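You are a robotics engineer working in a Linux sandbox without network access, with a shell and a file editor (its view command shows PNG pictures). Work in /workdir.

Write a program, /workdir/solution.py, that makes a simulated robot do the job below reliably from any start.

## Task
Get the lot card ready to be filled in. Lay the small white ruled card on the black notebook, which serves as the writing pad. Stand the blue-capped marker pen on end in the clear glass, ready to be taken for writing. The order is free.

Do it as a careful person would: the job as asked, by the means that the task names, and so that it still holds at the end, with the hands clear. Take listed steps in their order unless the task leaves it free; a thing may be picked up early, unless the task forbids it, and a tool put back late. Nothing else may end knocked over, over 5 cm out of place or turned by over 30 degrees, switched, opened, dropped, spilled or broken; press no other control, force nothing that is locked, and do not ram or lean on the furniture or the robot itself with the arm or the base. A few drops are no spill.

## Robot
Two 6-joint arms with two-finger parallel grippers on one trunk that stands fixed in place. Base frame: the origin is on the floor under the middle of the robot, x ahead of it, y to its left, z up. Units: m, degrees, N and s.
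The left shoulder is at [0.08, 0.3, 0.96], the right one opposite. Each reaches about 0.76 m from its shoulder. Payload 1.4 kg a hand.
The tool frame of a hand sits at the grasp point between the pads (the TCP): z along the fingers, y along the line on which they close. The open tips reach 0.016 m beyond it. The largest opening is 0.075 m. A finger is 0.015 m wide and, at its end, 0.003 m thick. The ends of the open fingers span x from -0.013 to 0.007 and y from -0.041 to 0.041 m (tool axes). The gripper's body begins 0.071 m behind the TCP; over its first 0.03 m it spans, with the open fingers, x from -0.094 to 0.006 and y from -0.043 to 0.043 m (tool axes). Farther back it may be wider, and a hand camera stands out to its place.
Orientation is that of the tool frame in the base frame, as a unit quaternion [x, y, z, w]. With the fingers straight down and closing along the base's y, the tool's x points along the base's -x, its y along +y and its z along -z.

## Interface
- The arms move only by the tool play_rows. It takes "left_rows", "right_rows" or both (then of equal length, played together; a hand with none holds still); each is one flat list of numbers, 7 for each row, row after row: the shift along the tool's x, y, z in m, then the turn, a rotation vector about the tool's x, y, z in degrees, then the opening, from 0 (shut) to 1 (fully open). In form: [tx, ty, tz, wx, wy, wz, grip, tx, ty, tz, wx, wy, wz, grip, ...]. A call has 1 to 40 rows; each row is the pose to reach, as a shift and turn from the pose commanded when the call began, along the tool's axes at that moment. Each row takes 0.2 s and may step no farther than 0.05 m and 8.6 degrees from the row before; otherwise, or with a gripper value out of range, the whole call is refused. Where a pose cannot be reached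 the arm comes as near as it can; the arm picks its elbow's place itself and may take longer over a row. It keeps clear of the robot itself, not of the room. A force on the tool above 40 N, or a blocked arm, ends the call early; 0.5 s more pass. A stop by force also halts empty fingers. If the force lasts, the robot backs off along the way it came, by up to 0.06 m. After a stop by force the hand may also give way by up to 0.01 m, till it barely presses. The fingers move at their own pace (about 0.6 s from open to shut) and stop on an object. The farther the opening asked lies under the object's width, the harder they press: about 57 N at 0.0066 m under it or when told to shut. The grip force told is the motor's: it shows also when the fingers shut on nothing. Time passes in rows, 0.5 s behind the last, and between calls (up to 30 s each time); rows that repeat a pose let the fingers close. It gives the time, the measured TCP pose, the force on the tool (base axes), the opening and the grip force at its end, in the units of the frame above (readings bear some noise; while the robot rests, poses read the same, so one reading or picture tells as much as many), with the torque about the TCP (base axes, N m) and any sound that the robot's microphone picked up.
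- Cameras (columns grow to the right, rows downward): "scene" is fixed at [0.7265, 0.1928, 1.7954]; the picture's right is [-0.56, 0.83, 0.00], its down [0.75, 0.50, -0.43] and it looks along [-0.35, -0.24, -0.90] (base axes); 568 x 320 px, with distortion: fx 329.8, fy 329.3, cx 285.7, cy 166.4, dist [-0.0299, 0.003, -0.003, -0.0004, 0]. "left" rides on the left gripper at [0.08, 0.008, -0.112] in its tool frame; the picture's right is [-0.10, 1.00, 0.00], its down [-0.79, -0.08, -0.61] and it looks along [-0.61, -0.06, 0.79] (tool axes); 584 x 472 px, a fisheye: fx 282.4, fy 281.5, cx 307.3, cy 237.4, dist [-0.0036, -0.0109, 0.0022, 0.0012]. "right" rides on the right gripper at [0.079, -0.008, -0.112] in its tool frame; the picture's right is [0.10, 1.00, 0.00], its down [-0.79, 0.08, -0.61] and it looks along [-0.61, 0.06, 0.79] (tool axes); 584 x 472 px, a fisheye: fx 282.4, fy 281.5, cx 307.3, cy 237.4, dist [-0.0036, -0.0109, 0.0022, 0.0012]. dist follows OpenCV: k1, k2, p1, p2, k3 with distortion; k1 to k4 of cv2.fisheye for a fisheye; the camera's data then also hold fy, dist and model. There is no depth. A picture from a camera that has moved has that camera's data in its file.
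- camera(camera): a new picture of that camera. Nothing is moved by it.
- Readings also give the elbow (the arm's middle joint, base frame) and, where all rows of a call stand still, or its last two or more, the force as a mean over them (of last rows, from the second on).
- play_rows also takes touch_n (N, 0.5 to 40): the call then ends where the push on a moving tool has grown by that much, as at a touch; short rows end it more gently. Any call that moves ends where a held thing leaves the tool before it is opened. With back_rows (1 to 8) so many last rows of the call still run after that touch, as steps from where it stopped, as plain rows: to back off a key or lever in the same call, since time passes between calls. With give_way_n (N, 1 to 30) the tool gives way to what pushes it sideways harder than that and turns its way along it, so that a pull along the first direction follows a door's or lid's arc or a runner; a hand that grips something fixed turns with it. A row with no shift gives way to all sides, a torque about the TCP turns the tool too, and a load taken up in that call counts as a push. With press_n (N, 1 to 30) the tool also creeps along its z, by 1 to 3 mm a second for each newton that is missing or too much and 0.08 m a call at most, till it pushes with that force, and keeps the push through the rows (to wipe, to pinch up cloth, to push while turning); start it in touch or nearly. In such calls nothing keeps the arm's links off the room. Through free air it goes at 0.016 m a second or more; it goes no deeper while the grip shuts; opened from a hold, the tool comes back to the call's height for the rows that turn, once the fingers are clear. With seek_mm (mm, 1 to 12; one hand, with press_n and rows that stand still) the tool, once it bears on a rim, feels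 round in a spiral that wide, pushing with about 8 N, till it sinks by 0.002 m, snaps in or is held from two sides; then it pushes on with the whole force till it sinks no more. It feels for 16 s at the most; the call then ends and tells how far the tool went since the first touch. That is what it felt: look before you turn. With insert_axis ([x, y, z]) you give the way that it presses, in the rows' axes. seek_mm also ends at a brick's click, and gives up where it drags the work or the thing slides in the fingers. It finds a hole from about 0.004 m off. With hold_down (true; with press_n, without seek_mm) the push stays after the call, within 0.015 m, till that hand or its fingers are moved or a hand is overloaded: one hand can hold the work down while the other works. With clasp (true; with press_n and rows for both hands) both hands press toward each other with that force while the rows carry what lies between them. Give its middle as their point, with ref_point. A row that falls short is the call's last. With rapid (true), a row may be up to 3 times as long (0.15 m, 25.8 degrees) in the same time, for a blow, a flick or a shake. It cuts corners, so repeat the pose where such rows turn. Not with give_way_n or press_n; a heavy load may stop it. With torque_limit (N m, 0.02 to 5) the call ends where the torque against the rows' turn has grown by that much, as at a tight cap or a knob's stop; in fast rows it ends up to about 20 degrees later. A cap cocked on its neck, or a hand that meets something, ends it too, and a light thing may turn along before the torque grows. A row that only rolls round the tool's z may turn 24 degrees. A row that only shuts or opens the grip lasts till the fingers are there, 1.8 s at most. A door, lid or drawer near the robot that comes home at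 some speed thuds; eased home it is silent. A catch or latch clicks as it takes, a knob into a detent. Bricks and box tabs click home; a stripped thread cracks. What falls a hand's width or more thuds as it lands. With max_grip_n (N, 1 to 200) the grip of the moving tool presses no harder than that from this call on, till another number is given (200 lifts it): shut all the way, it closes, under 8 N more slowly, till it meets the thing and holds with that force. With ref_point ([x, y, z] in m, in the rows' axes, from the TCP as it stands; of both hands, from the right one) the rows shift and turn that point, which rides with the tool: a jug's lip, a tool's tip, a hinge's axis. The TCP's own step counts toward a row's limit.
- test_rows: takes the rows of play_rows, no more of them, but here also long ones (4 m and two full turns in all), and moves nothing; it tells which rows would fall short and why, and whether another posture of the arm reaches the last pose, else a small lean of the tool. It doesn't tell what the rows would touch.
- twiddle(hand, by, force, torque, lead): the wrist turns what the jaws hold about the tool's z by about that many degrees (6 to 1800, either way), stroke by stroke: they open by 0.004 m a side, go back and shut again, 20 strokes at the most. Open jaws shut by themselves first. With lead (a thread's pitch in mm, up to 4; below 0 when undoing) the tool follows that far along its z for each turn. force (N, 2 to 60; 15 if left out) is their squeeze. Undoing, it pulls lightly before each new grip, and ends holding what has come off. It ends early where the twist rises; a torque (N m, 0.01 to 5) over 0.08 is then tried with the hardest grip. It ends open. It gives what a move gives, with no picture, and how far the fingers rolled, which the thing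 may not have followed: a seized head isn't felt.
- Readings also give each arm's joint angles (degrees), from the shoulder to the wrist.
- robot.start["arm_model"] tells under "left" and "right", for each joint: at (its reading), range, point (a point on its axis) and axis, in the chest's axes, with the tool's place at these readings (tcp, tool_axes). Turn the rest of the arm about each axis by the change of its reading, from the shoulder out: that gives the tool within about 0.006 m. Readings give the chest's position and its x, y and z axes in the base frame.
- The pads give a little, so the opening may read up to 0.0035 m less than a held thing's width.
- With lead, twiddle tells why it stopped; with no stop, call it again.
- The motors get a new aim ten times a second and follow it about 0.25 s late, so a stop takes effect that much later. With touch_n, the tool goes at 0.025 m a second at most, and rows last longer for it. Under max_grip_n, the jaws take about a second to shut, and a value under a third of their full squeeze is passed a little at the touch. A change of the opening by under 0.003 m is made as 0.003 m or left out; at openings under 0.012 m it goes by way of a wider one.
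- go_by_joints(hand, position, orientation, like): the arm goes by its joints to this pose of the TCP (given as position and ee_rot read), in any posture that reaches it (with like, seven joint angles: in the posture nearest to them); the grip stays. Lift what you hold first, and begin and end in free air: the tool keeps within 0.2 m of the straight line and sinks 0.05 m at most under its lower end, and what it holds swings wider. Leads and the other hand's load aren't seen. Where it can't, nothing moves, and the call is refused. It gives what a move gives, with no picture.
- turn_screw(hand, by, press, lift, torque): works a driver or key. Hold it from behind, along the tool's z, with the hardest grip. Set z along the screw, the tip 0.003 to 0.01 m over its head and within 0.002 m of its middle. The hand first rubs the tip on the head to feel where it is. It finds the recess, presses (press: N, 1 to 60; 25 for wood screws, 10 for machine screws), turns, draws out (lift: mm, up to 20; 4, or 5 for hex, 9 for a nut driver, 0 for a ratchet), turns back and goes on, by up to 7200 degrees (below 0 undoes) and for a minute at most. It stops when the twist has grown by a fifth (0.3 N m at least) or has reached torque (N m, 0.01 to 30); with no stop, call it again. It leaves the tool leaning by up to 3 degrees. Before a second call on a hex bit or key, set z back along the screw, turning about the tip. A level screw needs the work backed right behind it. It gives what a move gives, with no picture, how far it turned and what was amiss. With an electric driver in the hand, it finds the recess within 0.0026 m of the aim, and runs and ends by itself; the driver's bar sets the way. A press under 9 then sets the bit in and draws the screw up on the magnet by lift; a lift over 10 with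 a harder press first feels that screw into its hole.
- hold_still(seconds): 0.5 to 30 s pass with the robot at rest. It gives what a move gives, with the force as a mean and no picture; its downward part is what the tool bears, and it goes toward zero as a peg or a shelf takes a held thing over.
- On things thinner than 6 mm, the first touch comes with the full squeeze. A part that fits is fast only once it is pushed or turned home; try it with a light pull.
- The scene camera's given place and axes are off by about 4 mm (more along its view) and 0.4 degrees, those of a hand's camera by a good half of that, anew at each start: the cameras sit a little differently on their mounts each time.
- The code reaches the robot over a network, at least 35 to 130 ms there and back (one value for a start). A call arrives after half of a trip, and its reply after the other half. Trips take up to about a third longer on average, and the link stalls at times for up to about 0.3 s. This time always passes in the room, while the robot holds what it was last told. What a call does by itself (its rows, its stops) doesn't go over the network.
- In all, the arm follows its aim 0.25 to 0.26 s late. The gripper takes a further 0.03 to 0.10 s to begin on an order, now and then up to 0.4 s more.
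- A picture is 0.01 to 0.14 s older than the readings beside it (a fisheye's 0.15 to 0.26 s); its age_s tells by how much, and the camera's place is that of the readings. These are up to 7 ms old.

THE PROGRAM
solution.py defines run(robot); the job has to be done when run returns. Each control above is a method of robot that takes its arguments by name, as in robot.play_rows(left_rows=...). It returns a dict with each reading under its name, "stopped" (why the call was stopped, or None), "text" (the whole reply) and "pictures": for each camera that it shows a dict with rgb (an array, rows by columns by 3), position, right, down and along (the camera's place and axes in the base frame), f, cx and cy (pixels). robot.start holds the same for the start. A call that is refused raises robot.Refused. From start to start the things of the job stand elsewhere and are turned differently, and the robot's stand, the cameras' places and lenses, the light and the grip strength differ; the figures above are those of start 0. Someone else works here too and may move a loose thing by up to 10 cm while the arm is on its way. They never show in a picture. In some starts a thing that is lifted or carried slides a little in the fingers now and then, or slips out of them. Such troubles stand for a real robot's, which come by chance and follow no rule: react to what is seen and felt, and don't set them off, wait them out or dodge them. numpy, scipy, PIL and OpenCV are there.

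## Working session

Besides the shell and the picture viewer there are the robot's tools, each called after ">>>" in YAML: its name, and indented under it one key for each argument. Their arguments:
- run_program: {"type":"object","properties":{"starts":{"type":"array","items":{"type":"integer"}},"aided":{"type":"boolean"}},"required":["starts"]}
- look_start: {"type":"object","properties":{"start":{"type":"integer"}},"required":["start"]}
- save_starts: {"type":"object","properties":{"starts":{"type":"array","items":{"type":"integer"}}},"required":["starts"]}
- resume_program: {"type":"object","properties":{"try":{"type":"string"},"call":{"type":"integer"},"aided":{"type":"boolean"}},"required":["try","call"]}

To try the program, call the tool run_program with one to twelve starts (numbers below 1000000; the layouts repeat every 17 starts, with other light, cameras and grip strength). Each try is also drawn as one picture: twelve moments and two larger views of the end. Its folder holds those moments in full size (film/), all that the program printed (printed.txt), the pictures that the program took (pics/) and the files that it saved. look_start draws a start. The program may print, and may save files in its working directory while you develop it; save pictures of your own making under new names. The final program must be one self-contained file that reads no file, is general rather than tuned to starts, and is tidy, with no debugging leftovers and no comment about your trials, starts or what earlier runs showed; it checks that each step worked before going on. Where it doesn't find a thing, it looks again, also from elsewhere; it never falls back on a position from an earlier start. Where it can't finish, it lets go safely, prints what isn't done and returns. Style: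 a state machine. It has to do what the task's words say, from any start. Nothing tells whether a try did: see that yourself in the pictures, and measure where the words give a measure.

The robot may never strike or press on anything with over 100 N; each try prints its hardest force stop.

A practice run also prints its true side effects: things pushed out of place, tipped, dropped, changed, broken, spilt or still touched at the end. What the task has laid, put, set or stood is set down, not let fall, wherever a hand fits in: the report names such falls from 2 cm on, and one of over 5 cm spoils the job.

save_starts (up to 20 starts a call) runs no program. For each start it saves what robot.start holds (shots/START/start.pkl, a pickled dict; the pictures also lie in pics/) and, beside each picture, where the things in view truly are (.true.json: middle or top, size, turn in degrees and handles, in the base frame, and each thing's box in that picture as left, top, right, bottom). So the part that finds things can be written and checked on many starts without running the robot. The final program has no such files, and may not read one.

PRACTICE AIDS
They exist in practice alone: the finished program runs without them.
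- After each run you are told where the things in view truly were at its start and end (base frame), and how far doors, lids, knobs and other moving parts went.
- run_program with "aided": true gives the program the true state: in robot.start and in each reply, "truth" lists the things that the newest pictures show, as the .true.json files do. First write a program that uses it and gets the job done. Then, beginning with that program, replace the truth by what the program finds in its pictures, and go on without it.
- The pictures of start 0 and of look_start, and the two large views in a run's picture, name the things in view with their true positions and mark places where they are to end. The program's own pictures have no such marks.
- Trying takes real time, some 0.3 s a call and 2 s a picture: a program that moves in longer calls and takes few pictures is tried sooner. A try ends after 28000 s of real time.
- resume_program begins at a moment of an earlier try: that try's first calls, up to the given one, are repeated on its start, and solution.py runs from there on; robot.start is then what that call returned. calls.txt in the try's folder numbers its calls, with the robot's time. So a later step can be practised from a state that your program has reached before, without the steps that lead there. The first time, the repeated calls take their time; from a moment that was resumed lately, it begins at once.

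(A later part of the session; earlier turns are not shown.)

```bash
cd /workdir && cat src/40_job.py
```

```text
# ---------------------------------------------------------------- the job

class State(Enum):
    SURVEY = auto()
    SEARCH = auto()
    CALIBRATE = auto()
    INSPECT_GLASS = auto()
    TAKE_MARKER = auto()
    STAND_MARKER = auto()
    SLIDE_CARD = auto()
    TAKE_CARD = auto()
    LAY_CARD = auto()
    CENTRE_CARD = auto()
    RECOVER = auto()
    FINISH = auto()


class Job:
    """Each state is the method of the same name and returns the next state."""

    VISITS = {State.SEARCH: 5, State.CALIBRATE: 6, State.INSPECT_GLASS: 12, State.TAKE_MARKER: 12,
              State.SLIDE_CARD: 16, State.TAKE_CARD: 20, State.CENTRE_CARD: 3, State.RECOVER: 40}
    CALIBRATION_VIEWS = [(25, 45, -70), (-20, 15, -30), (0, 40, 60), (0, 30, 0)]    # swing, tilt, roll in degrees
    CLOSE_VIEWS = [(0, 20, 0), (25, 30, -40), (-25, 30, 40)]

    def __init__(self, robot):
        self.robot = robot
        self.left, self.right = Hand(robot, "left"), Hand(robot, "right")
        self.hand = self.right          # the one at work; the other is parked
        self.bench = Bench()
        self.visits = Counter()
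        self.missing = []               # things that the last look at the bench did not show
        self.lost = None                # a thing that a closer look did not show
        self.grasp = None               # how and where the held thing was taken
        self.hold = None                # how it lies in the hand now
        self.put_backs = 0              # tries to put it down again
        self.way_out = None             # shift that frees the hand from where it works
        self.marker_done = self.marker_just_seen = self.card_done = False

    def run(self):
        state = State.SURVEY
        while state is not State.FINISH:
            if not self.may(state):
                state = State.FINISH if state is State.RECOVER else State.SURVEY
                continue
            self.visits[state] += 1
            try:
                state = getattr(self, state.name.lower())()
            except (StepFailed, ValueError, self.robot.Refused) as trouble:
                print(f"{state.name}: {trouble}")
                self.hand.misses.append(self.hand.q)
                state = State.RECOVER
        if not self.marker_done:
            print("Not done: the marker does not stand in the glass.")
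        if not self.card_done:
            print("Not done: the card does not lie on the notebook.")

    def may(self, *states):
        return all(self.visits[state] < self.VISITS.get(state, np.inf) for state in states)

    def take_up(self, grasp):
        """Note how a thing has been taken, or with None that the hand is empty."""
        self.grasp = grasp
        self.now_holds(grasp and grasp.hold)

    def now_holds(self, hold):
        self.hold, self.hand.load = hold, load_of(hold)

    # ---- looking

    def use(self, hand):
        """Park the other hand, or with None both."""
        for other in (self.hand, self.left, self.right):
            if other is not hand:
                other.park(self.bench)
        self.hand = hand or self.hand
        return hand

    def picture(self, hand=None):
        camera = hand.side if hand else "scene"
        return View(self.robot.camera(camera=camera)["pictures"][camera], hand)

    def look(self, target, wish, distance=0.24):
        self.hand.travel(self.hand.viewpoint(target, self.bench, wish, distance), self.bench)
        return self.picture(self.hand)

    def find(self, name, view, near, reach):
        """A thing in a view, on the bench or, for the card and the marker, on the notebook; or None."""
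        finder = FINDERS[name]
        thing = finder.find(view, np.r_[near[:2], self.bench.top + finder.height], reach)
        if name in ("card", "marker"):
            spot = thing.middle if thing else near
            if self.bench.on_book(spot):
                return finder.find(view, self.bench.raised(spot, finder.height), 0.03) or thing
        return thing

    def locate(self, name):
        """Look at a thing closely, from elsewhere if need be. Returns the view that shows it."""
        guess = getattr(self.bench, name).middle
        for wish in self.CLOSE_VIEWS:
            view = self.look(guess, wish)
            thing = self.find(name, view, guess, 0.13)
            if thing:
                if name == "glass" and level_distance(thing.middle, guess) < 0.02:
                    thing.middle[:2] = (thing.middle[:2] + guess[:2]) / 2
                setattr(self.bench, name, thing)
                return view
        self.lost = name
        raise StepFailed(f"the {name} is not where it was seen")

    def see_edge(self, view):
        y = self.bench.card.middle[1]
        edge = find_edge(view, self.bench.top, self.bench.edge, 0.015, (y - 0.17, y + 0.17))
        if edge and abs(edge[1] - self.bench.edge[1]) < 0.05:
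            self.bench.edge = edge

    def survey(self):
        """Take stock with the scene camera and choose what to do next."""
        bench = self.bench
        self.use(None)
        view = self.picture()
        bench.edge = find_edge(view, bench.top, (0.45, 0.0), 0.17, (-0.45, 0.45)) or bench.edge
        middle = np.array([(bench.edge[0] or 0.45) + 0.15, 0.0, 0.0])
        for name in FINDERS:
            thing = self.find(name, view, middle, (0.2, 0.6))
            if thing or name in ("card", "marker", self.lost):
                setattr(bench, name, thing)
        self.lost = None
        if self.marker_done:
            bench.marker = None
            self.marker_done = self.marker_just_seen or standing_likeness([view], bench.glass) > 0.5
        self.marker_just_seen = False
        self.missing = [name for name in FINDERS if getattr(bench, name) is None
                        and not (name == "marker" and bench.marker_stands)]
        return State.SEARCH if self.missing and self.may(State.SEARCH) else self.next_task()

    def search(self):
        """Look over the bench with the hand cameras, from high up, for what the scene camera missed."""
        bench = self.bench
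        high = Bench(bench.top + 0.06, bench.edge)
        for hand, y in sorted([(self.right, -0.3), (self.right, -0.08), (self.left, 0.15), (self.left, 0.38)],
                              key=lambda stop: (stop[1] > 0) == ("glass" in self.missing or "marker" in self.missing)):
            target = np.array([(bench.edge[0] or 0.45) + 0.14, y, bench.top])
            self.use(hand).travel(hand.viewpoint(target, high, (0, 20, 0), 0.33), high, gap=0.09)
            view = self.picture(hand)
            for name in list(self.missing):
                thing = self.find(name, view, target, (0.2, 0.22))
                if thing:
                    setattr(bench, name, thing)
                    self.missing.remove(name)
            if not self.missing:
                break
        return self.next_task()

    def next_task(self):
        bench = self.bench
        card_on_book = bool(bench.card) and bench.on_book(bench.card.middle)
        self.card_done = card_on_book and bench.book.outside(bench.card.corners(CARD), BOOK).max() < 0.008
        if bench.card and not (self.left.calibrated and self.right.calibrated) and self.may(State.CALIBRATE):
            return State.CALIBRATE
        if not self.marker_done and bench.glass and self.may(State.INSPECT_GLASS, State.TAKE_MARKER):
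            if bench.marker or bench.marker_stands or self.visits[State.INSPECT_GLASS] == 0:
                return State.INSPECT_GLASS
        if card_on_book:
            return State.CENTRE_CARD if not self.card_done and self.may(State.CENTRE_CARD) else self.wind_up()
        if bench.card and bench.book and self.may(State.SLIDE_CARD, State.TAKE_CARD):
            return State.TAKE_CARD if plan_card_grasp(self.left, bench, bench.card).possible else State.SLIDE_CARD
        return self.wind_up()

    def wind_up(self):
        self.use(None)
        return State.FINISH

    def calibrate(self):
        """Learn one arm's errors from the card, and line the arm up with the scene camera."""
        bench = self.bench
        first = not (self.left.calibrated or self.right.calibrated)
        hand = self.use(self.right if self.left.calibrated else self.left)
        views, sightings = [], []
        retries = self.visits[State.CALIBRATE] - 1 - (not first)
        for wish in self.CALIBRATION_VIEWS:
            view = self.look(bench.card.middle, np.add(wish, (0, 0, 15 * retries)), 0.24 + 0.02 * retries)
            seen = sight_card(view, bench.card)
            if seen:
                views.append(view)
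                sightings.append(seen)
        self.use(None)
        again = self.find("card", self.picture(), bench.card.middle, 0.13)
        if again and level_distance(again.middle, bench.card.middle) > 0.004:
            raise StepFailed("the card was moved while the hand looked at it")
        fit = fit_arm(hand, views, sightings, bench.card, 0.01 if first else 0.003) if len(views) >= 3 else None
        if fit is None:
            raise StepFailed("the views of the card do not agree")
        hand.offset, hand.mount_error, card = fit
        if first:
            bench.top += card.middle[2] - bench.card.middle[2]
            bench.card.middle[2] = card.middle[2]
        hand.kin.base = hand.kin.base + bench.card.middle - card.middle
        hand.calibrated = True
        return State.SURVEY

    # ---- the marker

    def inspect_glass(self):
        """Find the glass closely, and see from two sides whether the marker stands in it."""
        bench = self.bench
        self.use(self.right)
        views = [self.locate("glass")]
        if bench.marker_stands or standing_likeness(views, bench.glass) > 0.5:
            bench.marker_stands = True
            views.append(self.look(bench.glass.middle, (30, 45, -30)))
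            bench.marker_stands = standing_likeness(views, bench.glass) > 0.45
        self.marker_done = self.marker_just_seen = bench.marker_stands
        return State.TAKE_MARKER if bench.marker and not self.marker_done else State.SURVEY

    def take_marker(self):
        bench = self.bench
        hand = self.use(min((self.right, self.left), key=lambda hand: plan_marker_grasp(hand, bench).cost - (hand is self.right)))
        self.locate("marker")
        plan = plan_marker_grasp(hand, bench)
        if not plan.possible:
            raise StepFailed("the marker cannot be taken as it lies")
        over = hand.kin.joints(plan.p + OVER_MARKER * UP, plan.frame)
        hand.travel(over, bench, plan.opening)
        hand.settle(over)
        if not marker_stays(self.picture(hand), bench.marker):
            return State.TAKE_MARKER
        self.way_out = OVER_MARKER * UP
        hand.go(plan.p - MARKER_PRESS * UP, plan.frame, 0.015)
        open_drop = tip_drop(plan.frame, plan.opening) - tip_drop(plan.frame, 2 * MARKER_RADIUS)
        if hand.pose[0][2] > plan.p[2] + open_drop + 0.011:
            raise StepFailed("a finger came down on something")
        hand.grip(0.0)
        if not self.holds_marker():
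            raise StepFailed("the fingers missed the marker")
        hold = see_marker_hold(self.picture(hand).seen_from(*hand.pose), plan.hold, np.linspace(-0.08, 0.08, 81), [0.0])
        if not -0.018 < hold.length - plan.hold.length < 0.014:
            raise StepFailed("the fingers are not at the end of the marker")
        self.take_up(replace(plan, hold=replace(plan.hold, length=(plan.hold.length + hold.length) / 2)))
        bench.marker = None
        hand.go(plan.p + OVER_MARKER * UP, plan.frame, 0.008)
        self.way_out = None
        self.see_marker(self.picture(hand))
        return State.STAND_MARKER

    def holds_marker(self):
        return self.hand.opening == 0 and abs(self.hand.width - 2 * MARKER_RADIUS) < 0.006

    def see_marker(self, view):
        """Check the held marker, which may have slid or swung down. Returns how far its foot has moved in the hand."""
        if not self.holds_marker():
            raise StepFailed("the marker has slipped out of the fingers")
        taken, before = self.grasp.hold, self.hold
        downward = -np.sign((self.grasp.frame @ np.cross([0, 1, 0], taken.way))[2])
        self.now_holds(see_marker_hold(view.seen_from(*self.hand.pose), taken, np.linspace(-0.01, 0.024, 18),
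                                       downward * degrees(-6, 90, 1.5)))
        if np.linalg.norm(self.hold.foot - taken.foot) > 0.03:
            raise StepFailed("the marker has swung down in the fingers")
        return np.linalg.norm(self.hold.foot - before.foot)

    def glass_stays(self, views):
        """True if the views show the glass in its place, False if elsewhere, None if they do not show it."""
        glass = self.bench.glass
        views = [view for view in views if unit(view.position - glass.middle)[2] > 0.35]
        rings = [RIM.search(view, glass.middle, 0.13) for view in views]
        ring, strength = max(rings, key=lambda found: found[1])
        here = max(RIM.search(view, glass.middle, 0.015)[1] for view in views)
        if strength > max(0.22, 1.3 * here) and level_distance(ring.middle, glass.middle) > 0.02:
            self.bench.glass = ring
            return False
        return True if here > 0.18 else None

    def stand_marker(self):
        bench, hand = self.bench, self.hand
        looked_again, blocked = False, 0
        for _ in range(6):
            plan = plan_standing(hand, bench, self.hold)
            if not plan.possible:
                raise StepFailed("the glass is out of reach with this hold")
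            shaft = -plan.frame @ plan.hold.way
            over = hand.kin.joints(plan.p + OVER_GLASS * shaft, plan.frame)
            hand.travel(over, bench, step=0.025, gap=0.02)
            hand.settle(over, 0.003)
            view = self.picture(hand)
            slid = self.see_marker(view)
            stays = self.glass_stays([view, self.picture()])
            if stays is False or (stays is None and not looked_again):
                self.locate("glass")
                looked_again = True
            elif slid < 0.008:
                if self.lower_marker(plan, shaft):
                    bench.marker_stands = True
                    self.release(0.04, 0.07 * shaft)
                    return State.INSPECT_GLASS
                before = bench.glass.middle
                self.locate("glass")
                blocked += level_distance(bench.glass.middle, before) < 0.02
                if blocked > 1:
                    break
        raise StepFailed("the marker could not be brought into the glass")

    def lower_marker(self, plan, shaft):
        """Lower the marker till its foot bears on the floor of the glass; else take it out again."""
        hand = self.hand
        self.way_out = OVER_GLASS * shaft
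        for height in (GLASS_HEIGHT - GLASS_FLOOR - 0.015, 0.02, 0.002, -0.004, -0.01, -0.016, -0.022, -0.028):
            hand.go(plan.p + height * shaft, plan.frame, 0.015)
            reached = (hand.pose[0] - plan.p) @ shaft
            bears = reached > height + max(0.004, 0.12 * height)
            if bears:
                break
        if not self.holds_marker():
            raise StepFailed("the marker has slipped out of the fingers")
        if bears and reached < 0.028 and self.glass_stays([self.picture(hand), self.picture()]) is not False:
            return True
        hand.go(plan.p + OVER_GLASS * shaft, plan.frame)
        self.way_out = None
        return False

    # ---- the card

    def slide_card(self):
        """Draw the card towards the edge, till it overhangs."""
        stop, last = plan_route(self.left, self.bench)
        self.draw(lambda card: overhanging_place(self.bench, card, stop[1]) if last else stop)
        return State.TAKE_CARD if plan_card_grasp(self.left, self.bench, self.bench.card).possible else State.SLIDE_CARD

    def centre_card(self):
        self.draw(lambda card: self.bench.book.middle)
        return State.SURVEY

    def draw(self, goal_of):
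        """Press a fingertip on the card and slide it to a goal, or as far as one stroke allows."""
        bench = self.bench
        shift = (goal_of(bench.card) - bench.card.middle) * [1, 1, 0]
        hand, plan = min(((hand, plan_stroke(hand, bench, shift)) for hand in (self.left, self.right)),
                         key=lambda option: option[1].cost + (option[0] is self.right))
        if not plan.possible:
            raise StepFailed("the card is out of reach")
        self.use(hand).travel(hand.kin.joints(plan.p + OVER_CARD * UP, plan.frame), bench, 0.0)
        self.way_out = OVER_CARD * UP
        target = plan.p - CARD_PRESS * UP
        hand.go(target, plan.frame, 0.012)
        for pull in range(12):
            card, tip = self.see_pressed_card()
            rest = (goal_of(card) - card.middle) * [1, 1, 0]
            way, length = unit(rest), np.linalg.norm(rest)
            lag = max((target + plan.frame[:, 2] * TIP - tip) @ way, 0)
            room = stroke_room(bench, card, tip, way, 0.6 * plan.hold) - lag * (bench.depth(tip) < 0.04)
            if abs(rest[0]) < 0.003 and length < 0.012 or room < min(length, 0.008) or pull == 11:
                break
            target[2] = hand.pose[0][2] - CARD_PRESS
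            ahead = target + way * min(length, room, 0.06)
            if not np.isfinite(pose_cost(hand, bench, ahead[None] + CARD_PRESS * UP, plan.frame[None], 0.006)[0]):
                break
            hand.move(hand.straight(ahead, plan.frame, 0.012, (target, plan.frame)))
            target = ahead
        hand.relax(CARD_PRESS / 3)
        hand.withdraw(self.way_out, 0.015)
        self.way_out = None

    def see_pressed_card(self):
        """Find the card and the edge from the pressing hand, and check that the fingertip is on the card."""
        bench = self.bench
        p, frame = self.hand.pose
        tip = p + frame[:, 2] * TIP
        level = bench.raised(tip, CARD_THICKNESS)
        view = self.picture(self.hand)
        view.position = view.position + (level[2] - p[2] + tip_drop(frame, 0.004)) * UP
        outline = CARD_OUTLINE if bench.on_book(tip) else CARD_ON_RED
        card, share = outline.fit(view, outline.search(view, level, 0.07, bench.card.heading + degrees(-30, 30, 5)))
        if share < CARD_ON_RED.enough or card.outside(tip, CARD) > -0.003:
            raise StepFailed("the fingertip is not on the card")
        bench.card = card
        self.see_edge(view)
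        return card, tip

    def take_card(self):
        bench, hand = self.bench, self.use(self.left)
        self.see_edge(self.locate("card"))
        plan = plan_card_grasp(hand, bench, bench.card)
        if not plan.possible:
            return State.SLIDE_CARD
        entry = plan_card_entry(hand, bench, plan)
        hand.travel(hand.kin.joints(entry + OVER_ENTRY * UP, plan.frame), bench, CARD_OPENING)
        hand.go(entry, plan.frame, 0.015)
        hand.settle(hand.kin.joints(entry, plan.frame))
        self.way_out = entry - plan.p
        hand.go(plan.p, plan.frame, 0.012)
        hand.settle(hand.kin.joints(plan.p, plan.frame))
        if np.linalg.norm(hand.pose[0] - plan.p) > 0.007:
            raise StepFailed("the fingers did not get round the card")
        places, openings = closing_path(plan, bench.card)
        hand.move(hand.kin.joints(places, plan.frame), openings)
        hand.grip(0.0, 2)
        self.take_up(plan)
        bench.card = None
        self.way_out = 0.04 * UP
        hand.go(*plan_card_lift(hand, bench, places[-1], heading_of(plan.frame[:, 2])), 0.012)
        self.way_out = None
        view = self.picture()
        self.see_held_card(view)
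        self.book_stays(view)
        return State.LAY_CARD

    def see_held_card(self, view):
        """Check the held card in the scene. Returns how far it has moved in the hand."""
        hand, before = self.hand, self.hold
        p, frame = hand.pose
        seen = CARD_OUTLINE.find(view.seen_from(p, frame @ PLATE), before.middle, 0.03)
        if seen and seen.outside(TIP * along(0.0), CARD) < 0.004:
            self.now_holds(seen)
        elif self.find("card", view, p, 0.25):
            self.take_up(None)
            raise StepFailed("the card is not in the fingers")
        return max(level_distance(self.hold.middle, before.middle),
                   CARD[1] / 2 * abs(wrap(self.hold.heading - before.heading, np.pi)))

    def book_stays(self, view):
        """Find the notebook in the scene, past the hand and the card. Returns whether it is where it was."""
        before = self.bench.book
        centres, radii = self.hand.spheres(self.hand.q, 0.0)
        view = view.without(centres, radii + 0.012)
        book, share = BOOK_OUTLINE.fit(view, BOOK_OUTLINE.search(view, before.middle, 0.13))
        if share > 0.35:
            self.bench.book = book
        return level_distance(self.bench.book.middle, before.middle) < 0.008

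    def lay_card(self):
        for _ in range(5):
            path = self.bring_card(self.bench.book, 0.02)
            view = self.picture()
            if self.book_stays(view) & (self.see_held_card(view) < 0.008):
                self.hand.go(path[0][0], path[1][0], 0.008)
                if self.book_stays(self.picture()):
                    self.release_card(path)
                    return State.SURVEY
                self.hand.go(path[0][0] + 0.03 * UP, path[1][0])
        raise StepFailed("the card could not be brought onto the notebook")

    def bring_card(self, place, height):
        """Carry the card to just over the start of its laying path, which is returned."""
        path = plan_laying(self.hand, self.bench, self.hold, place)
        if path is None:
            raise StepFailed("the place for the card is out of reach")
        over = self.hand.kin.joints(path[0][0] + height * UP, path[1][0])
        self.hand.travel(over, self.bench, gap=0.015)
        self.hand.settle(over)
        return path

    def release_card(self, path):
        hand, (p, frame, opening) = self.hand, path
        self.take_up(None)
        self.way_out = 0.04 * (UP - unit(frame[-1, :, 2] * [1, 1, 0]))
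        hand.move(np.repeat(hand.kin.joints(p, frame), 2, 0), np.repeat(opening, 2))
        hand.go(p[-1] + self.way_out * [0.3, 0.3, 1], frame[-1])
        self.way_out = None

    # ---- trouble

    def recover(self):
        """Free the hand and put down whatever it still holds."""
        hand, way_out = self.hand, self.way_out
        self.way_out = None
        if way_out is not None:
            hand.relax()
            if self.hold is None and hand.width > 0.004:
                hand.grip(max(hand.opening, 0.04))
            hand.withdraw(way_out)
        if isinstance(self.hold, MarkerHold) and hand.width < 0.004:
            self.take_up(None)
            # Over the glass it may have dropped in; the next look there tells.
            self.bench.marker_stands = level_distance(hand.pose[0], self.bench.glass.middle) < 0.08
        if self.hold:
            self.put_backs += 1
            if self.put_backs > 3 or not self.may(State.RECOVER):
                self.let_go()
            elif isinstance(self.hold, MarkerHold):
                self.put_marker_back()
            else:
                self.put_card_back()
        self.put_backs = 0
        return State.SURVEY

    def put_marker_back(self):
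        hand, frame = self.hand, self.grasp.frame
        arc = plan_marker_return(hand, self.bench, self.grasp, self.hold)
        hand.travel(hand.kin.joints(arc[0], frame), self.bench, step=0.025, gap=0.02)
        hand.move(hand.paced(hand.kin.joints(arc, frame), 0.012))
        self.release(0.035, OVER_MARKER * UP)

    def put_card_back(self):
        bench, grasp = self.bench, self.grasp
        self.see_held_card(self.picture())
        lay = Thing(grasp.p + grasp.frame @ PLATE @ grasp.hold.middle, heading_of(grasp.frame[:, 2]) + grasp.hold.heading)
        shifts, cost = spare_places(bench, lay.corners(CARD))
        path = self.bring_card(Thing(bench.raised(lay.middle + shifts[cost.argmin()], 0.0), lay.heading), 0.02)
        self.hand.go(path[0][0], path[1][0], 0.008)
        self.release_card(path)

    def let_go(self):
        """The last resort: lower the hand as far as there is room before it opens."""
        hand = self.hand
        hand.withdraw(-max(hand.clearance(hand.q, self.bench, hand.opening), 0) * UP, 0.012)
        self.release(0.04, 0.05 * UP)

    def release(self, opening, way_out):
        """Open the fingers gently and draw the hand away."""
        hand = self.hand
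        self.way_out = way_out
        hand.relax(0.001)
        self.take_up(None)
        hand.grip(opening, 6)
        hand.withdraw(way_out)
        self.way_out = None


def run(robot):
    Job(robot).run()
```

```bash
cd /workdir && cat src/00_head.py src/10_geometry.py src/20_world.py src/30_hand.py
```

```text
"""Stand the marker in the glass and lay the lot card on the notebook.

The job is a state machine (class Job). Lengths are in metres, angles in radians,
places in the base frame.
"""
from collections import Counter
from copy import copy
from dataclasses import dataclass, replace
from enum import Enum, auto

import cv2
import numpy as np
from scipy.ndimage import gaussian_filter1d
from scipy.optimize import least_squares
from scipy.spatial.transform import Rotation

# Sizes of the things.
CARD = np.array([0.127, 0.076])
CARD_THICKNESS = 0.0015
BOOK = np.array([0.210, 0.152])
BOOK_THICKNESS = 0.013
MARKER_LENGTH = 0.135
MARKER_RADIUS = 0.0088
BARREL_RADIUS = 0.0083
CAP_LENGTH = 0.047
BUTT_LENGTH = 0.007
GLASS_RADIUS = 0.038
GLASS_HEIGHT = 0.092
GLASS_FLOOR = 0.012
BENCH_HEIGHT_GUESS = 0.78               # only for the first look; the height is then measured

# The shelf that carries the arms.
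TRUNK_FRONT = 0.173
TRUNK_TOP = 0.862

# The gripper, in its tool frame.
MAX_OPENING = 0.075
TIP = 0.016
CAMERA_PLACE = np.array([0.08, 0.0, -0.112])
CLEAR_VIEW = np.array([-0.24, 0.0, 0.97])   # a line of sight that the fingers do not hide
VIEW_PAST_LOAD = np.array([-0.23, 0.3, 0.93])   # one that a held marker does not hide either

# The handling.
MARKER_HOLD = 0.02                      # from the held end of the marker to the fingers
MARKER_CREEP = 0.015                    # how far the marker slides ahead for each radian that the fingers swing it
MARKER_OPENING = 0.05
MARKER_PRESS = 0.006                    # how far under the bench the soft arm is aimed as it takes the marker
OVER_MARKER = 0.06
OVER_GLASS = 0.105
CARD_OPENING = 0.055
OVER_CARD = 0.03
CARD_PRESS = 0.013                      # how far under the card the soft arm is aimed while it slides it
TIP_MARGIN = 0.012                      # from the pressing fingertip to the edges of card and bench
BEFORE_CARD = 0.038
OVER_ENTRY = 0.05                       # from there the open fingers come straight down in front of the card
UNDER_CARD = 0.012                      # from the card's near edge down to the open lower finger
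EDGE_GAP = 0.008                        # from the end of the red top to the lower fingertip
CARD_REST = 0.011                       # least way from there to the middle of the overhanging card
LAY_CREEP = 0.006                       # how far the card slides ahead as it is let down
LAY_DIP = np.radians(25)                # slope of the card as its far edge touches down
LEAVE_DIP = np.radians(40)              # slope of the lower finger as it slips out from under the card


class StepFailed(Exception):
    """A step did not work; the job looks at the bench again and goes on from what it sees."""
# ---------------------------------------------------------------- geometry

UP = np.array([0.0, 0.0, 1.0])
DOWN = np.diag([-1.0, 1.0, -1.0])       # tool frame with the fingers straight down


def rot(axis, angle):
    """Rotation matrices about the base axis 0, 1 or 2; the angle may be an array."""
    angle = np.asarray(angle, float)
    i, j = (axis + 1) % 3, (axis + 2) % 3
    m = np.zeros(angle.shape + (3, 3))
    m[..., axis, axis] = 1
    m[..., i, i] = m[..., j, j] = np.cos(angle)
    m[..., j, i] = np.sin(angle)
    m[..., i, j] = -np.sin(angle)
    return m


def turn(m, v):
    return np.einsum("...ij,...j->...i", m, v)


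def unit(v):
    return v / np.linalg.norm(v, axis=-1, keepdims=True)


def along(angle):
    """Level unit vectors with the given heading."""
    return np.stack([np.cos(angle), np.sin(angle), np.zeros_like(angle)], -1)


def heading_of(v):
    return np.arctan2(v[..., 1], v[..., 0])


def wrap(angle, period=2 * np.pi):
    return (angle + period / 2) % period - period / 2


def aim(heading, tilt, roll=0.0):
    """Tool frame that leans from straight down towards a heading, rolled about its fingers."""
    return rot(2, heading) @ rot(1, -np.asarray(tilt)) @ DOWN @ rot(2, roll)


def grid(*axes):
    """All combinations of the given values, as one flat array for each axis."""
    return [a.ravel() for a in np.meshgrid(*axes, indexing="ij")]


def degrees(start, stop, step):
    return np.radians(np.arange(start, stop + step / 2, step))


class Kinematics:
    """Closed-form kinematics of one arm: a turn, three pitches, a yaw and a roll."""

    JOINTS = [0, 1, 3, 4, 5, 6]

    def __init__(self, start, side):
        model = start["arm_model"][side]
        at, self.range = (np.radians(model[k])[self.JOINTS] for k in ("at", "range"))
        point, axis = (np.array(model[k])[self.JOINTS] for k in ("point", "axis"))
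        self.base = point[0] + start["chest position"]
        self.sign = np.sign([axis[0, 2], axis[4, 0], axis[5, 2]])
        back = rot(2, -self.sign[0] * at[0])
        local = (point - point[0]) @ back.T
        self.shoulder = local[1]
        self.upper = rot(1, -at[1]) @ (local[2] - local[1])
        self.fore = rot(1, -at[1] - at[2]) @ (local[3] - local[2])
        link = rot(1, at[1:4].sum()) @ UP
        self.link = (local[4] - local[3]) @ link
        wrist = point[0] + back.T @ (local[3] + self.link * link)
        self.reach = np.array(model["tool_axes"]) @ (model["tcp"] - wrist)

    def chain(self, q):
        """Places of elbow, pitch joint, wrist and TCP, and the tool frame."""
        swing = rot(2, self.sign[0] * q[..., 0])
        pitch = np.cumsum(q[..., 1:4], -1)
        elbow = self.base + turn(swing, self.shoulder + rot(1, pitch[..., 0]) @ self.upper)
        knuckle = elbow + turn(swing, rot(1, pitch[..., 1]) @ self.fore)
        wrist = knuckle + turn(swing, rot(1, pitch[..., 2]) @ UP) * self.link
        frame = (swing @ rot(1, pitch[..., 2] - np.pi) @ rot(0, self.sign[1] * (q[..., 4] - np.pi / 2))
                 @ rot(2, self.sign[2] * q[..., 5]) @ DOWN)
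        return elbow, knuckle, wrist, wrist + frame @ self.reach, frame

    def pose(self, q):
        return self.chain(q)[3:]

    def joints(self, p, frame):
        """Joint angles with the elbow up; NaN where the arm is too short."""
        wrist = p - frame @ self.reach - self.base
        back = rot(2, -heading_of(wrist))
        local = back @ frame
        pitch = np.arctan2(local[..., 0, 2], local[..., 2, 2]) % (2 * np.pi)
        yaw = np.arcsin(np.clip(local[..., 1, 2], -1, 1))
        rest = rot(0, -yaw) @ rot(1, np.pi - pitch) @ local @ DOWN
        span = turn(back, wrist) - self.shoulder - self.link * (rot(1, pitch) @ UP)
        a, b = np.linalg.norm(self.upper), np.linalg.norm(self.fore)
        cosine = (span[..., 0] ** 2 + span[..., 2] ** 2 - a * a - b * b) / (2 * a * b)
        bend = np.arccos(np.where(np.abs(cosine) < 1, cosine, np.nan))
        lean_upper, lean_fore = (np.arctan2(v[0], v[2]) for v in (self.upper, self.fore))
        q2 = (np.arctan2(span[..., 0], span[..., 2]) - lean_upper
              - np.arctan2(b * np.sin(bend), a + b * np.cos(bend)))
        q3 = bend + lean_upper - lean_fore
        return np.stack(np.broadcast_arrays(
            self.sign[0] * heading_of(wrist), q2, q3, pitch - q2 - q3, np.pi / 2 + self.sign[1] * yaw,
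            self.sign[2] * np.arctan2(rest[..., 1, 0], rest[..., 0, 0])), -1)

    def margin(self, q):
        """Degrees left to the nearest joint limit; far below zero out of reach."""
        left = np.minimum(q - self.range[:, 0], self.range[:, 1] - q).min(-1)
        return np.nan_to_num(np.degrees(left), nan=-180.0)


# ---------------------------------------------------------------- the bench

@dataclass
class Thing:
    """Middle and heading of a thing; a marker's heading points to its cap."""
    middle: np.ndarray
    heading: float = 0.0

    def corners(self, size):
        signs = np.array([[1, 1], [-1, 1], [-1, -1], [1, -1]])
        return self.middle + np.c_[signs * size / 2, np.zeros(4)] @ rot(2, self.heading).T

    def outside(self, points, size):
        """Level distance of points from the thing's rectangle, below zero inside it."""
        gap = np.abs(((points - self.middle) @ rot(2, self.heading))[..., :2]) - size / 2
        return np.linalg.norm(np.maximum(gap, 0), axis=-1) + np.minimum(gap.max(-1), 0)


@dataclass
class MarkerHold:
    """The held marker in the tool frame: from the pivot between the pads it runs one way to its foot."""
    pivot: np.ndarray
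    way: np.ndarray
    length: float
    by_cap: bool

    @property
    def foot(self):
        return self.pivot + self.length * self.way


def level_distance(a, b):
    return np.linalg.norm((a - b)[..., :2], axis=-1)


def box_distance(level, height):
    """Distance from a solid, given how far a point lies beside it and above it."""
    return np.hypot(np.maximum(level, 0), np.maximum(height, 0)) + np.minimum(np.maximum(level, height), 0)


@dataclass
class Bench:
    """What is known of the bench and of the things on it."""
    top: float = BENCH_HEIGHT_GUESS
    edge: tuple = (0.0, 0.0)            # the front edge: x = edge[0] + edge[1] * y
    card: Thing = None                  # while it is not held
    book: Thing = None
    marker: Thing = None                # while it lies on the bench
    glass: Thing = None                 # the middle of its rim
    marker_stands: bool = False

    def depth(self, points):
        """How far points lie behind the front edge."""
        return points[..., 0] - self.edge[0] - self.edge[1] * points[..., 1]

    def on_book(self, point):
        return self.book is not None and self.book.outside(point, BOOK) < 0

    def raised(self, point, height):
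        """The place at a height over the bench or, where the notebook lies, over the notebook."""
        return np.r_[point[:2], self.top + height + BOOK_THICKNESS * self.on_book(point)]

    def distance(self, points):
        """Distance of points from the bench, the things on it and the robot's own trunk."""
        trunk = box_distance(points[..., 0] - TRUNK_FRONT, points[..., 2] - TRUNK_TOP)
        top = box_distance(-self.depth(points), points[..., 2] - self.top)
        gaps = [trunk, top, self.distance_from_things(points)]
        if self.card is not None:
            gaps.append(box_distance(self.card.outside(points, CARD), np.abs(points[..., 2] - self.card.middle[2])))
        return np.min(gaps, 0)

    def distance_from_things(self, points):
        """Distance of points from the notebook, the marker and the glass."""
        height = points[..., 2] - self.top
        gaps = [np.full(height.shape, np.inf)]
        if self.book is not None:
            gaps.append(box_distance(self.book.outside(points, BOOK), height - BOOK_THICKNESS))
        if self.marker is not None:
            size = np.array([MARKER_LENGTH, 2 * MARKER_RADIUS])
            gaps.append(box_distance(self.marker.outside(points, size), height - 2 * MARKER_RADIUS))
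        if self.glass is not None:
            aside = level_distance(points, self.glass.middle) - GLASS_RADIUS
            gaps.append(box_distance(aside, height - GLASS_HEIGHT))
            if self.marker_stands:
                gaps.append(box_distance(aside - 0.02, height - GLASS_FLOOR - MARKER_LENGTH))
        return np.min(gaps, 0)


# ---------------------------------------------------------------- moving a hand

class Hand:
    """One arm. Joint angles and poses are true ones: the readings plus the calibrated offsets."""

    FRICTION = np.radians([0.22, 0.6, 0.45, 0.3, 0.3, 0.25])    # by which each joint trails its aim
    PARKED = np.radians([-55, 12, 98, 52, 90, 0])
    BODY = np.array([[x, y, z, 0.004] for x in (-0.09, -0.044, 0.002) for y in (-0.041, 0, 0.041)
                     for z in (-0.075, -0.097)]
                    + [[-0.044, 0, -0.13, 0.035], [*CAMERA_PLACE, 0.022], [0.03, 0, -0.12, 0.015]])
    FINGER = np.array([[0, 0, 0.009, 0.007], [-0.008, 0, -0.008, 0.011], [-0.008, 0.006, -0.035, 0.012],
                       [-0.026, 0, -0.03, 0.012], [-0.012, 0.011, -0.058, 0.014], [-0.048, 0.004, -0.055, 0.014]])

    def __init__(self, robot, side):
        self.robot, self.side = robot, side
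        self.outward = 1 if side == "left" else -1
        self.kin = Kinematics(robot.start, side)
        self.nominal = Kinematics(robot.start, side)
        self.offset, self.mount_error = np.zeros(6), np.zeros(6)
        self.calibrated = False
        self.load = np.zeros((0, 4))    # spheres that stand for what is held, in the tool frame
        self.misses = []                # postures in which a step has failed
        self.take_readings(robot.start)
        self.home, self.command = self.reading.copy(), self.reading.copy()
        self.opening = min(self.width, MAX_OPENING)

    def take_readings(self, reply):
        self.reading = np.radians(reply[f"{self.side}_joint angles"])[Kinematics.JOINTS]
        self.width = reply[f"{self.side}_grip_width"]

    @property
    def q(self):
        return self.reading + self.offset

    @property
    def pose(self):
        return self.kin.pose(self.q)

    def radial(self, p):
        return heading_of(p - self.kin.base)

    def spheres(self, q, opening=None):
        """Centres and radii of spheres that stand for wrist and hand; with an opening, for fingers and load too."""
        _, knuckle, wrist, p, frame = self.kin.chain(q)
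        parts = self.BODY
        if opening is not None:
            finger = self.FINGER + [0, opening / 2, 0, 0]
            parts = np.vstack([parts, finger, finger * [1, -1, 1, 1], self.load])
        centres = p[..., None, :] + parts[:, :3] @ np.swapaxes(frame, -1, -2)
        return np.concatenate([centres, np.stack([knuckle, wrist], -2)], -2), np.r_[parts[:, 3], 0.045, 0.045]

    def clearance(self, q, bench, opening=None):
        """Least gap between the hand and what is round it."""
        centres, radii = self.spheres(q, opening)
        return np.nan_to_num((bench.distance(centres) - radii).min(-1), nan=-1.0)

    def strain(self, q):
        """Cost of postures near a joint limit, with the arm nearly straight, or like ones that have failed."""
        margin = np.minimum(self.kin.margin(q), np.degrees(np.nan_to_num(q[..., 2])) - 22)
        tried = sum(0.3 * np.exp(-((q - miss) ** 2).sum(-1) / 0.3 ** 2) for miss in self.misses)
        return np.where(margin > 4, (np.maximum(22 - margin, 0) / 12) ** 2 + tried, np.inf)

    def play(self, path, opening=None, lead=True, **options):
        """Run through joint postures, one row each, and come to rest. Returns why the call was stopped, or None."""
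        path = np.asarray(path) - self.offset
        if lead:
            path = path + self.leads(path)
        openings = np.broadcast_to(self.opening if opening is None else opening, len(path))
        path, openings = (np.concatenate([x, x[-1:], x[-1:]]) for x in self.split_long_steps(path, openings))
        for first in range(0, len(path), 40):
            part, grips = path[first:first + 40], openings[first:first + 40]
            (p0, frame0), (p, frame) = self.kin.pose(self.command), self.kin.pose(part)
            turns = Rotation.from_matrix(frame0.T @ frame).as_rotvec(degrees=True)
            rows = np.c_[(p - p0) @ frame0, turns, np.clip(grips / MAX_OPENING, 0, 1)]
            reply = self.robot.play_rows(**{f"{self.side}_rows": rows.ravel().tolist()}, **options)
            self.take_readings(reply)
            self.command, self.opening = part[-1], float(grips[-1])
            if reply["stopped"] or "short" in reply["text"]:
                self.command = self.reading.copy()
                return reply["stopped"] or "the arm fell short"
        return None

    def leads(self, path):
        """How far the aim must lie ahead of each posture to make up for the joints' friction."""
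        steps = np.diff(np.vstack([self.reading, path]), axis=0)
        lead = np.clip(self.command - self.reading, -self.FRICTION, self.FRICTION)
        leads = []
        for step in steps:
            lead = np.clip(lead + 4 * step, -self.FRICTION, self.FRICTION)
            leads.append(lead)
        return np.array(leads)

    def split_long_steps(self, path, openings):
        starts = np.vstack([self.command, path[:-1]])
        (p0, frame0), (p, frame) = self.kin.pose(starts), self.kin.pose(path)
        turns = Rotation.from_matrix(np.swapaxes(frame0, 1, 2) @ frame).magnitude()
        counts = np.maximum(np.linalg.norm(p - p0, axis=1) / 0.046, turns / np.radians(8)).astype(int) + 1
        parts = [np.linspace(a, b, n + 1)[1:] for a, b, n in zip(starts, path, counts)]
        return np.vstack(parts), np.repeat(openings, counts)

    def move(self, path, opening=None, **options):
        stopped = self.play(path, opening, **options)
        if stopped:
            raise StepFailed(f"{self.side} hand: {stopped}")

    def paced(self, path, step):
        """Resample a fine path into rows of at most this length that begin and end gently."""
        p, frame = self.kin.pose(path)
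        turns = Rotation.from_matrix(np.swapaxes(frame[:-1], 1, 2) @ frame[1:]).magnitude()
        lengths = np.maximum(np.linalg.norm(np.diff(p, axis=0), axis=1) / step, turns / np.radians(7))
        way = np.r_[0, np.cumsum(lengths + 1e-9)]
        count = int(way[-1]) + 2
        pace = np.minimum(np.minimum(np.arange(1, count + 1), np.arange(count, 0, -1)), 2)
        marks = np.cumsum(pace) / pace.sum() * way[-1]
        return np.stack([np.interp(marks, way, joint) for joint in path.T], 1)

    def straight(self, p, frame=None, step=0.02, start=None):
        """Rows that take the TCP on a straight line to a pose."""
        p0, frame0 = self.pose if start is None else start
        t = np.linspace(0, 1, 25)[:, None]
        swing = Rotation.from_matrix((frame0 if frame is None else frame) @ frame0.T).as_rotvec()
        path = self.kin.joints(p0 + t * (p - p0), Rotation.from_rotvec(t * swing).as_matrix() @ frame0)
        if (self.kin.margin(path - self.offset)[1:] < 1).any():
            raise StepFailed(f"{self.side} hand: a straight move leaves the arm's reach")
        return self.paced(path, step)

    def upright(self, q, height):
        """Postures that raise the hand straight up from one."""
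        p, frame = self.kin.pose(q)
        return np.vstack([q, self.kin.joints(p + np.outer(np.arange(0.01, height + 0.001, 0.01), UP), frame)])

    def travel(self, goal, bench, opening=None, step=0.04, gap=0.035):
        """Go to a posture by the joints, arching over whatever is in the way; in tight places, up and down straight."""
        if self.kin.margin(goal - self.offset) < 0:
            raise StepFailed(f"{self.side} hand: the place is out of reach")
        t = np.linspace(0, 1, 61)
        wide = max(self.opening, opening or 0)
        ends = self.clearance(np.array([self.q, goal]), bench, wide)
        for rise, fall in ((0, 0), (0.06, 0), (0, 0.06), (0.06, 0.06), (0.12, 0), (0.12, 0.06)):
            up, down = self.upright(self.q, rise), self.upright(goal, fall)[::-1]
            marks = np.r_[np.zeros(len(up) - 1), t, np.ones(len(down) - 1)]
            needed = np.minimum(gap, np.minimum(ends[0] + 0.1 * marks, ends[1] + 0.1 * (1 - marks)) - 0.004)
            if (self.kin.margin(np.vstack([up[1:], down[:-1]])) < 3).any():
                continue
            for lift in np.radians([0, 4, 8, 12, 17, 23, 30, 40]):
                ramp = min(0.25, lift)
                arch = up[-1] + np.outer(np.clip((t - ramp / 2) / (1 - ramp), 0, 1), down[0] - up[-1])
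                arch[:, 1] -= lift * np.sin(np.pi / 2 * np.minimum(np.minimum(t, 1 - t) / 0.25, 1))
                path = np.vstack([up[:-1], arch, down[1:]])
                if (self.clearance(path, bench, wide) >= needed).all():
                    return self.move(self.paced(path, step), opening)
        raise StepFailed(f"{self.side} hand: no clear way")

    def settle(self, goal, tolerance=0.002, tries=4):
        """Nudge each joint through its friction until the TCP is where the posture puts it."""
        for _ in range(tries):
            if np.linalg.norm(self.pose[0] - self.kin.pose(goal)[0]) < tolerance:
                return
            error, lag = goal - self.q, self.command - self.reading
            way = np.sign(error)
            lag = np.where(np.abs(error) > np.radians(0.07), way * np.clip(way * lag, 0.7 * self.FRICTION, 2.5 * self.FRICTION), lag)
            self.move([goal + lag], lead=False)

    def go(self, p, frame, step=0.02, opening=None):
        self.move(self.straight(p, frame, step), opening)

    def withdraw(self, shift, step=0.02):
        """Move straight by a shift, or by as much of it as the arm can."""
        p, frame = self.pose
        path = self.kin.joints(np.linspace(p, p + shift, 25), frame)
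        count = 1 + np.cumprod(self.kin.margin(path[1:] - self.offset) > 1).sum()
        if count > 1:
            self.move(self.paced(path[:count], step))

    def relax(self, press=0.0):
        """Take the tension out of the soft joints, so that the hand does not spring on when it comes free."""
        p, frame = self.pose
        self.move([self.kin.joints(p - press * UP, frame)], lead=False)

    def grip(self, opening, rows=4):
        """Open or shut the fingers gently, with the arm still."""
        self.move([self.command + self.offset] * rows, np.linspace(self.opening, opening, rows + 1)[1:], lead=False)

    def park(self, bench):
        goal = self.PARKED + self.offset
        if np.abs(goal - self.q).max() > np.radians(3):
            self.travel(goal, bench)

    def viewpoint(self, target, bench, wish, distance):
        """The posture nearest to a wished swing, tilt and roll from which the camera has a point in clear view."""
        swing, tilt, roll = np.radians(wish) * [self.outward, 1, self.outward]
        d_swing, d_tilt, d_roll, d_far = grid(degrees(-30, 30, 10), degrees(-20, 30, 10), degrees(-30, 30, 15),
                                              [0, 0.03, 0.06, 0.1, 0.15])
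        frame = aim(self.radial(target) + swing + d_swing, tilt + d_tilt, roll + d_roll)
        sight = VIEW_PAST_LOAD if len(self.load) else CLEAR_VIEW
        p = target - (frame @ sight) * (distance + d_far)[:, None] - frame @ CAMERA_PLACE
        q = self.kin.joints(p, frame)
        cost = self.strain(q) + 6 * (d_swing ** 2 + d_tilt ** 2 + d_roll ** 2) + 15 * d_far
        cost[self.clearance(q, bench, MAX_OPENING) < 0.035] = np.inf
        cost[self.clearance(q, Bench(bench.top, bench.edge), MAX_OPENING) < GLASS_HEIGHT + 0.01] = np.inf
        if not np.isfinite(cost.min()):
            raise StepFailed(f"{self.side} hand: no place to look from")
        return q[cost.argmin()]
```

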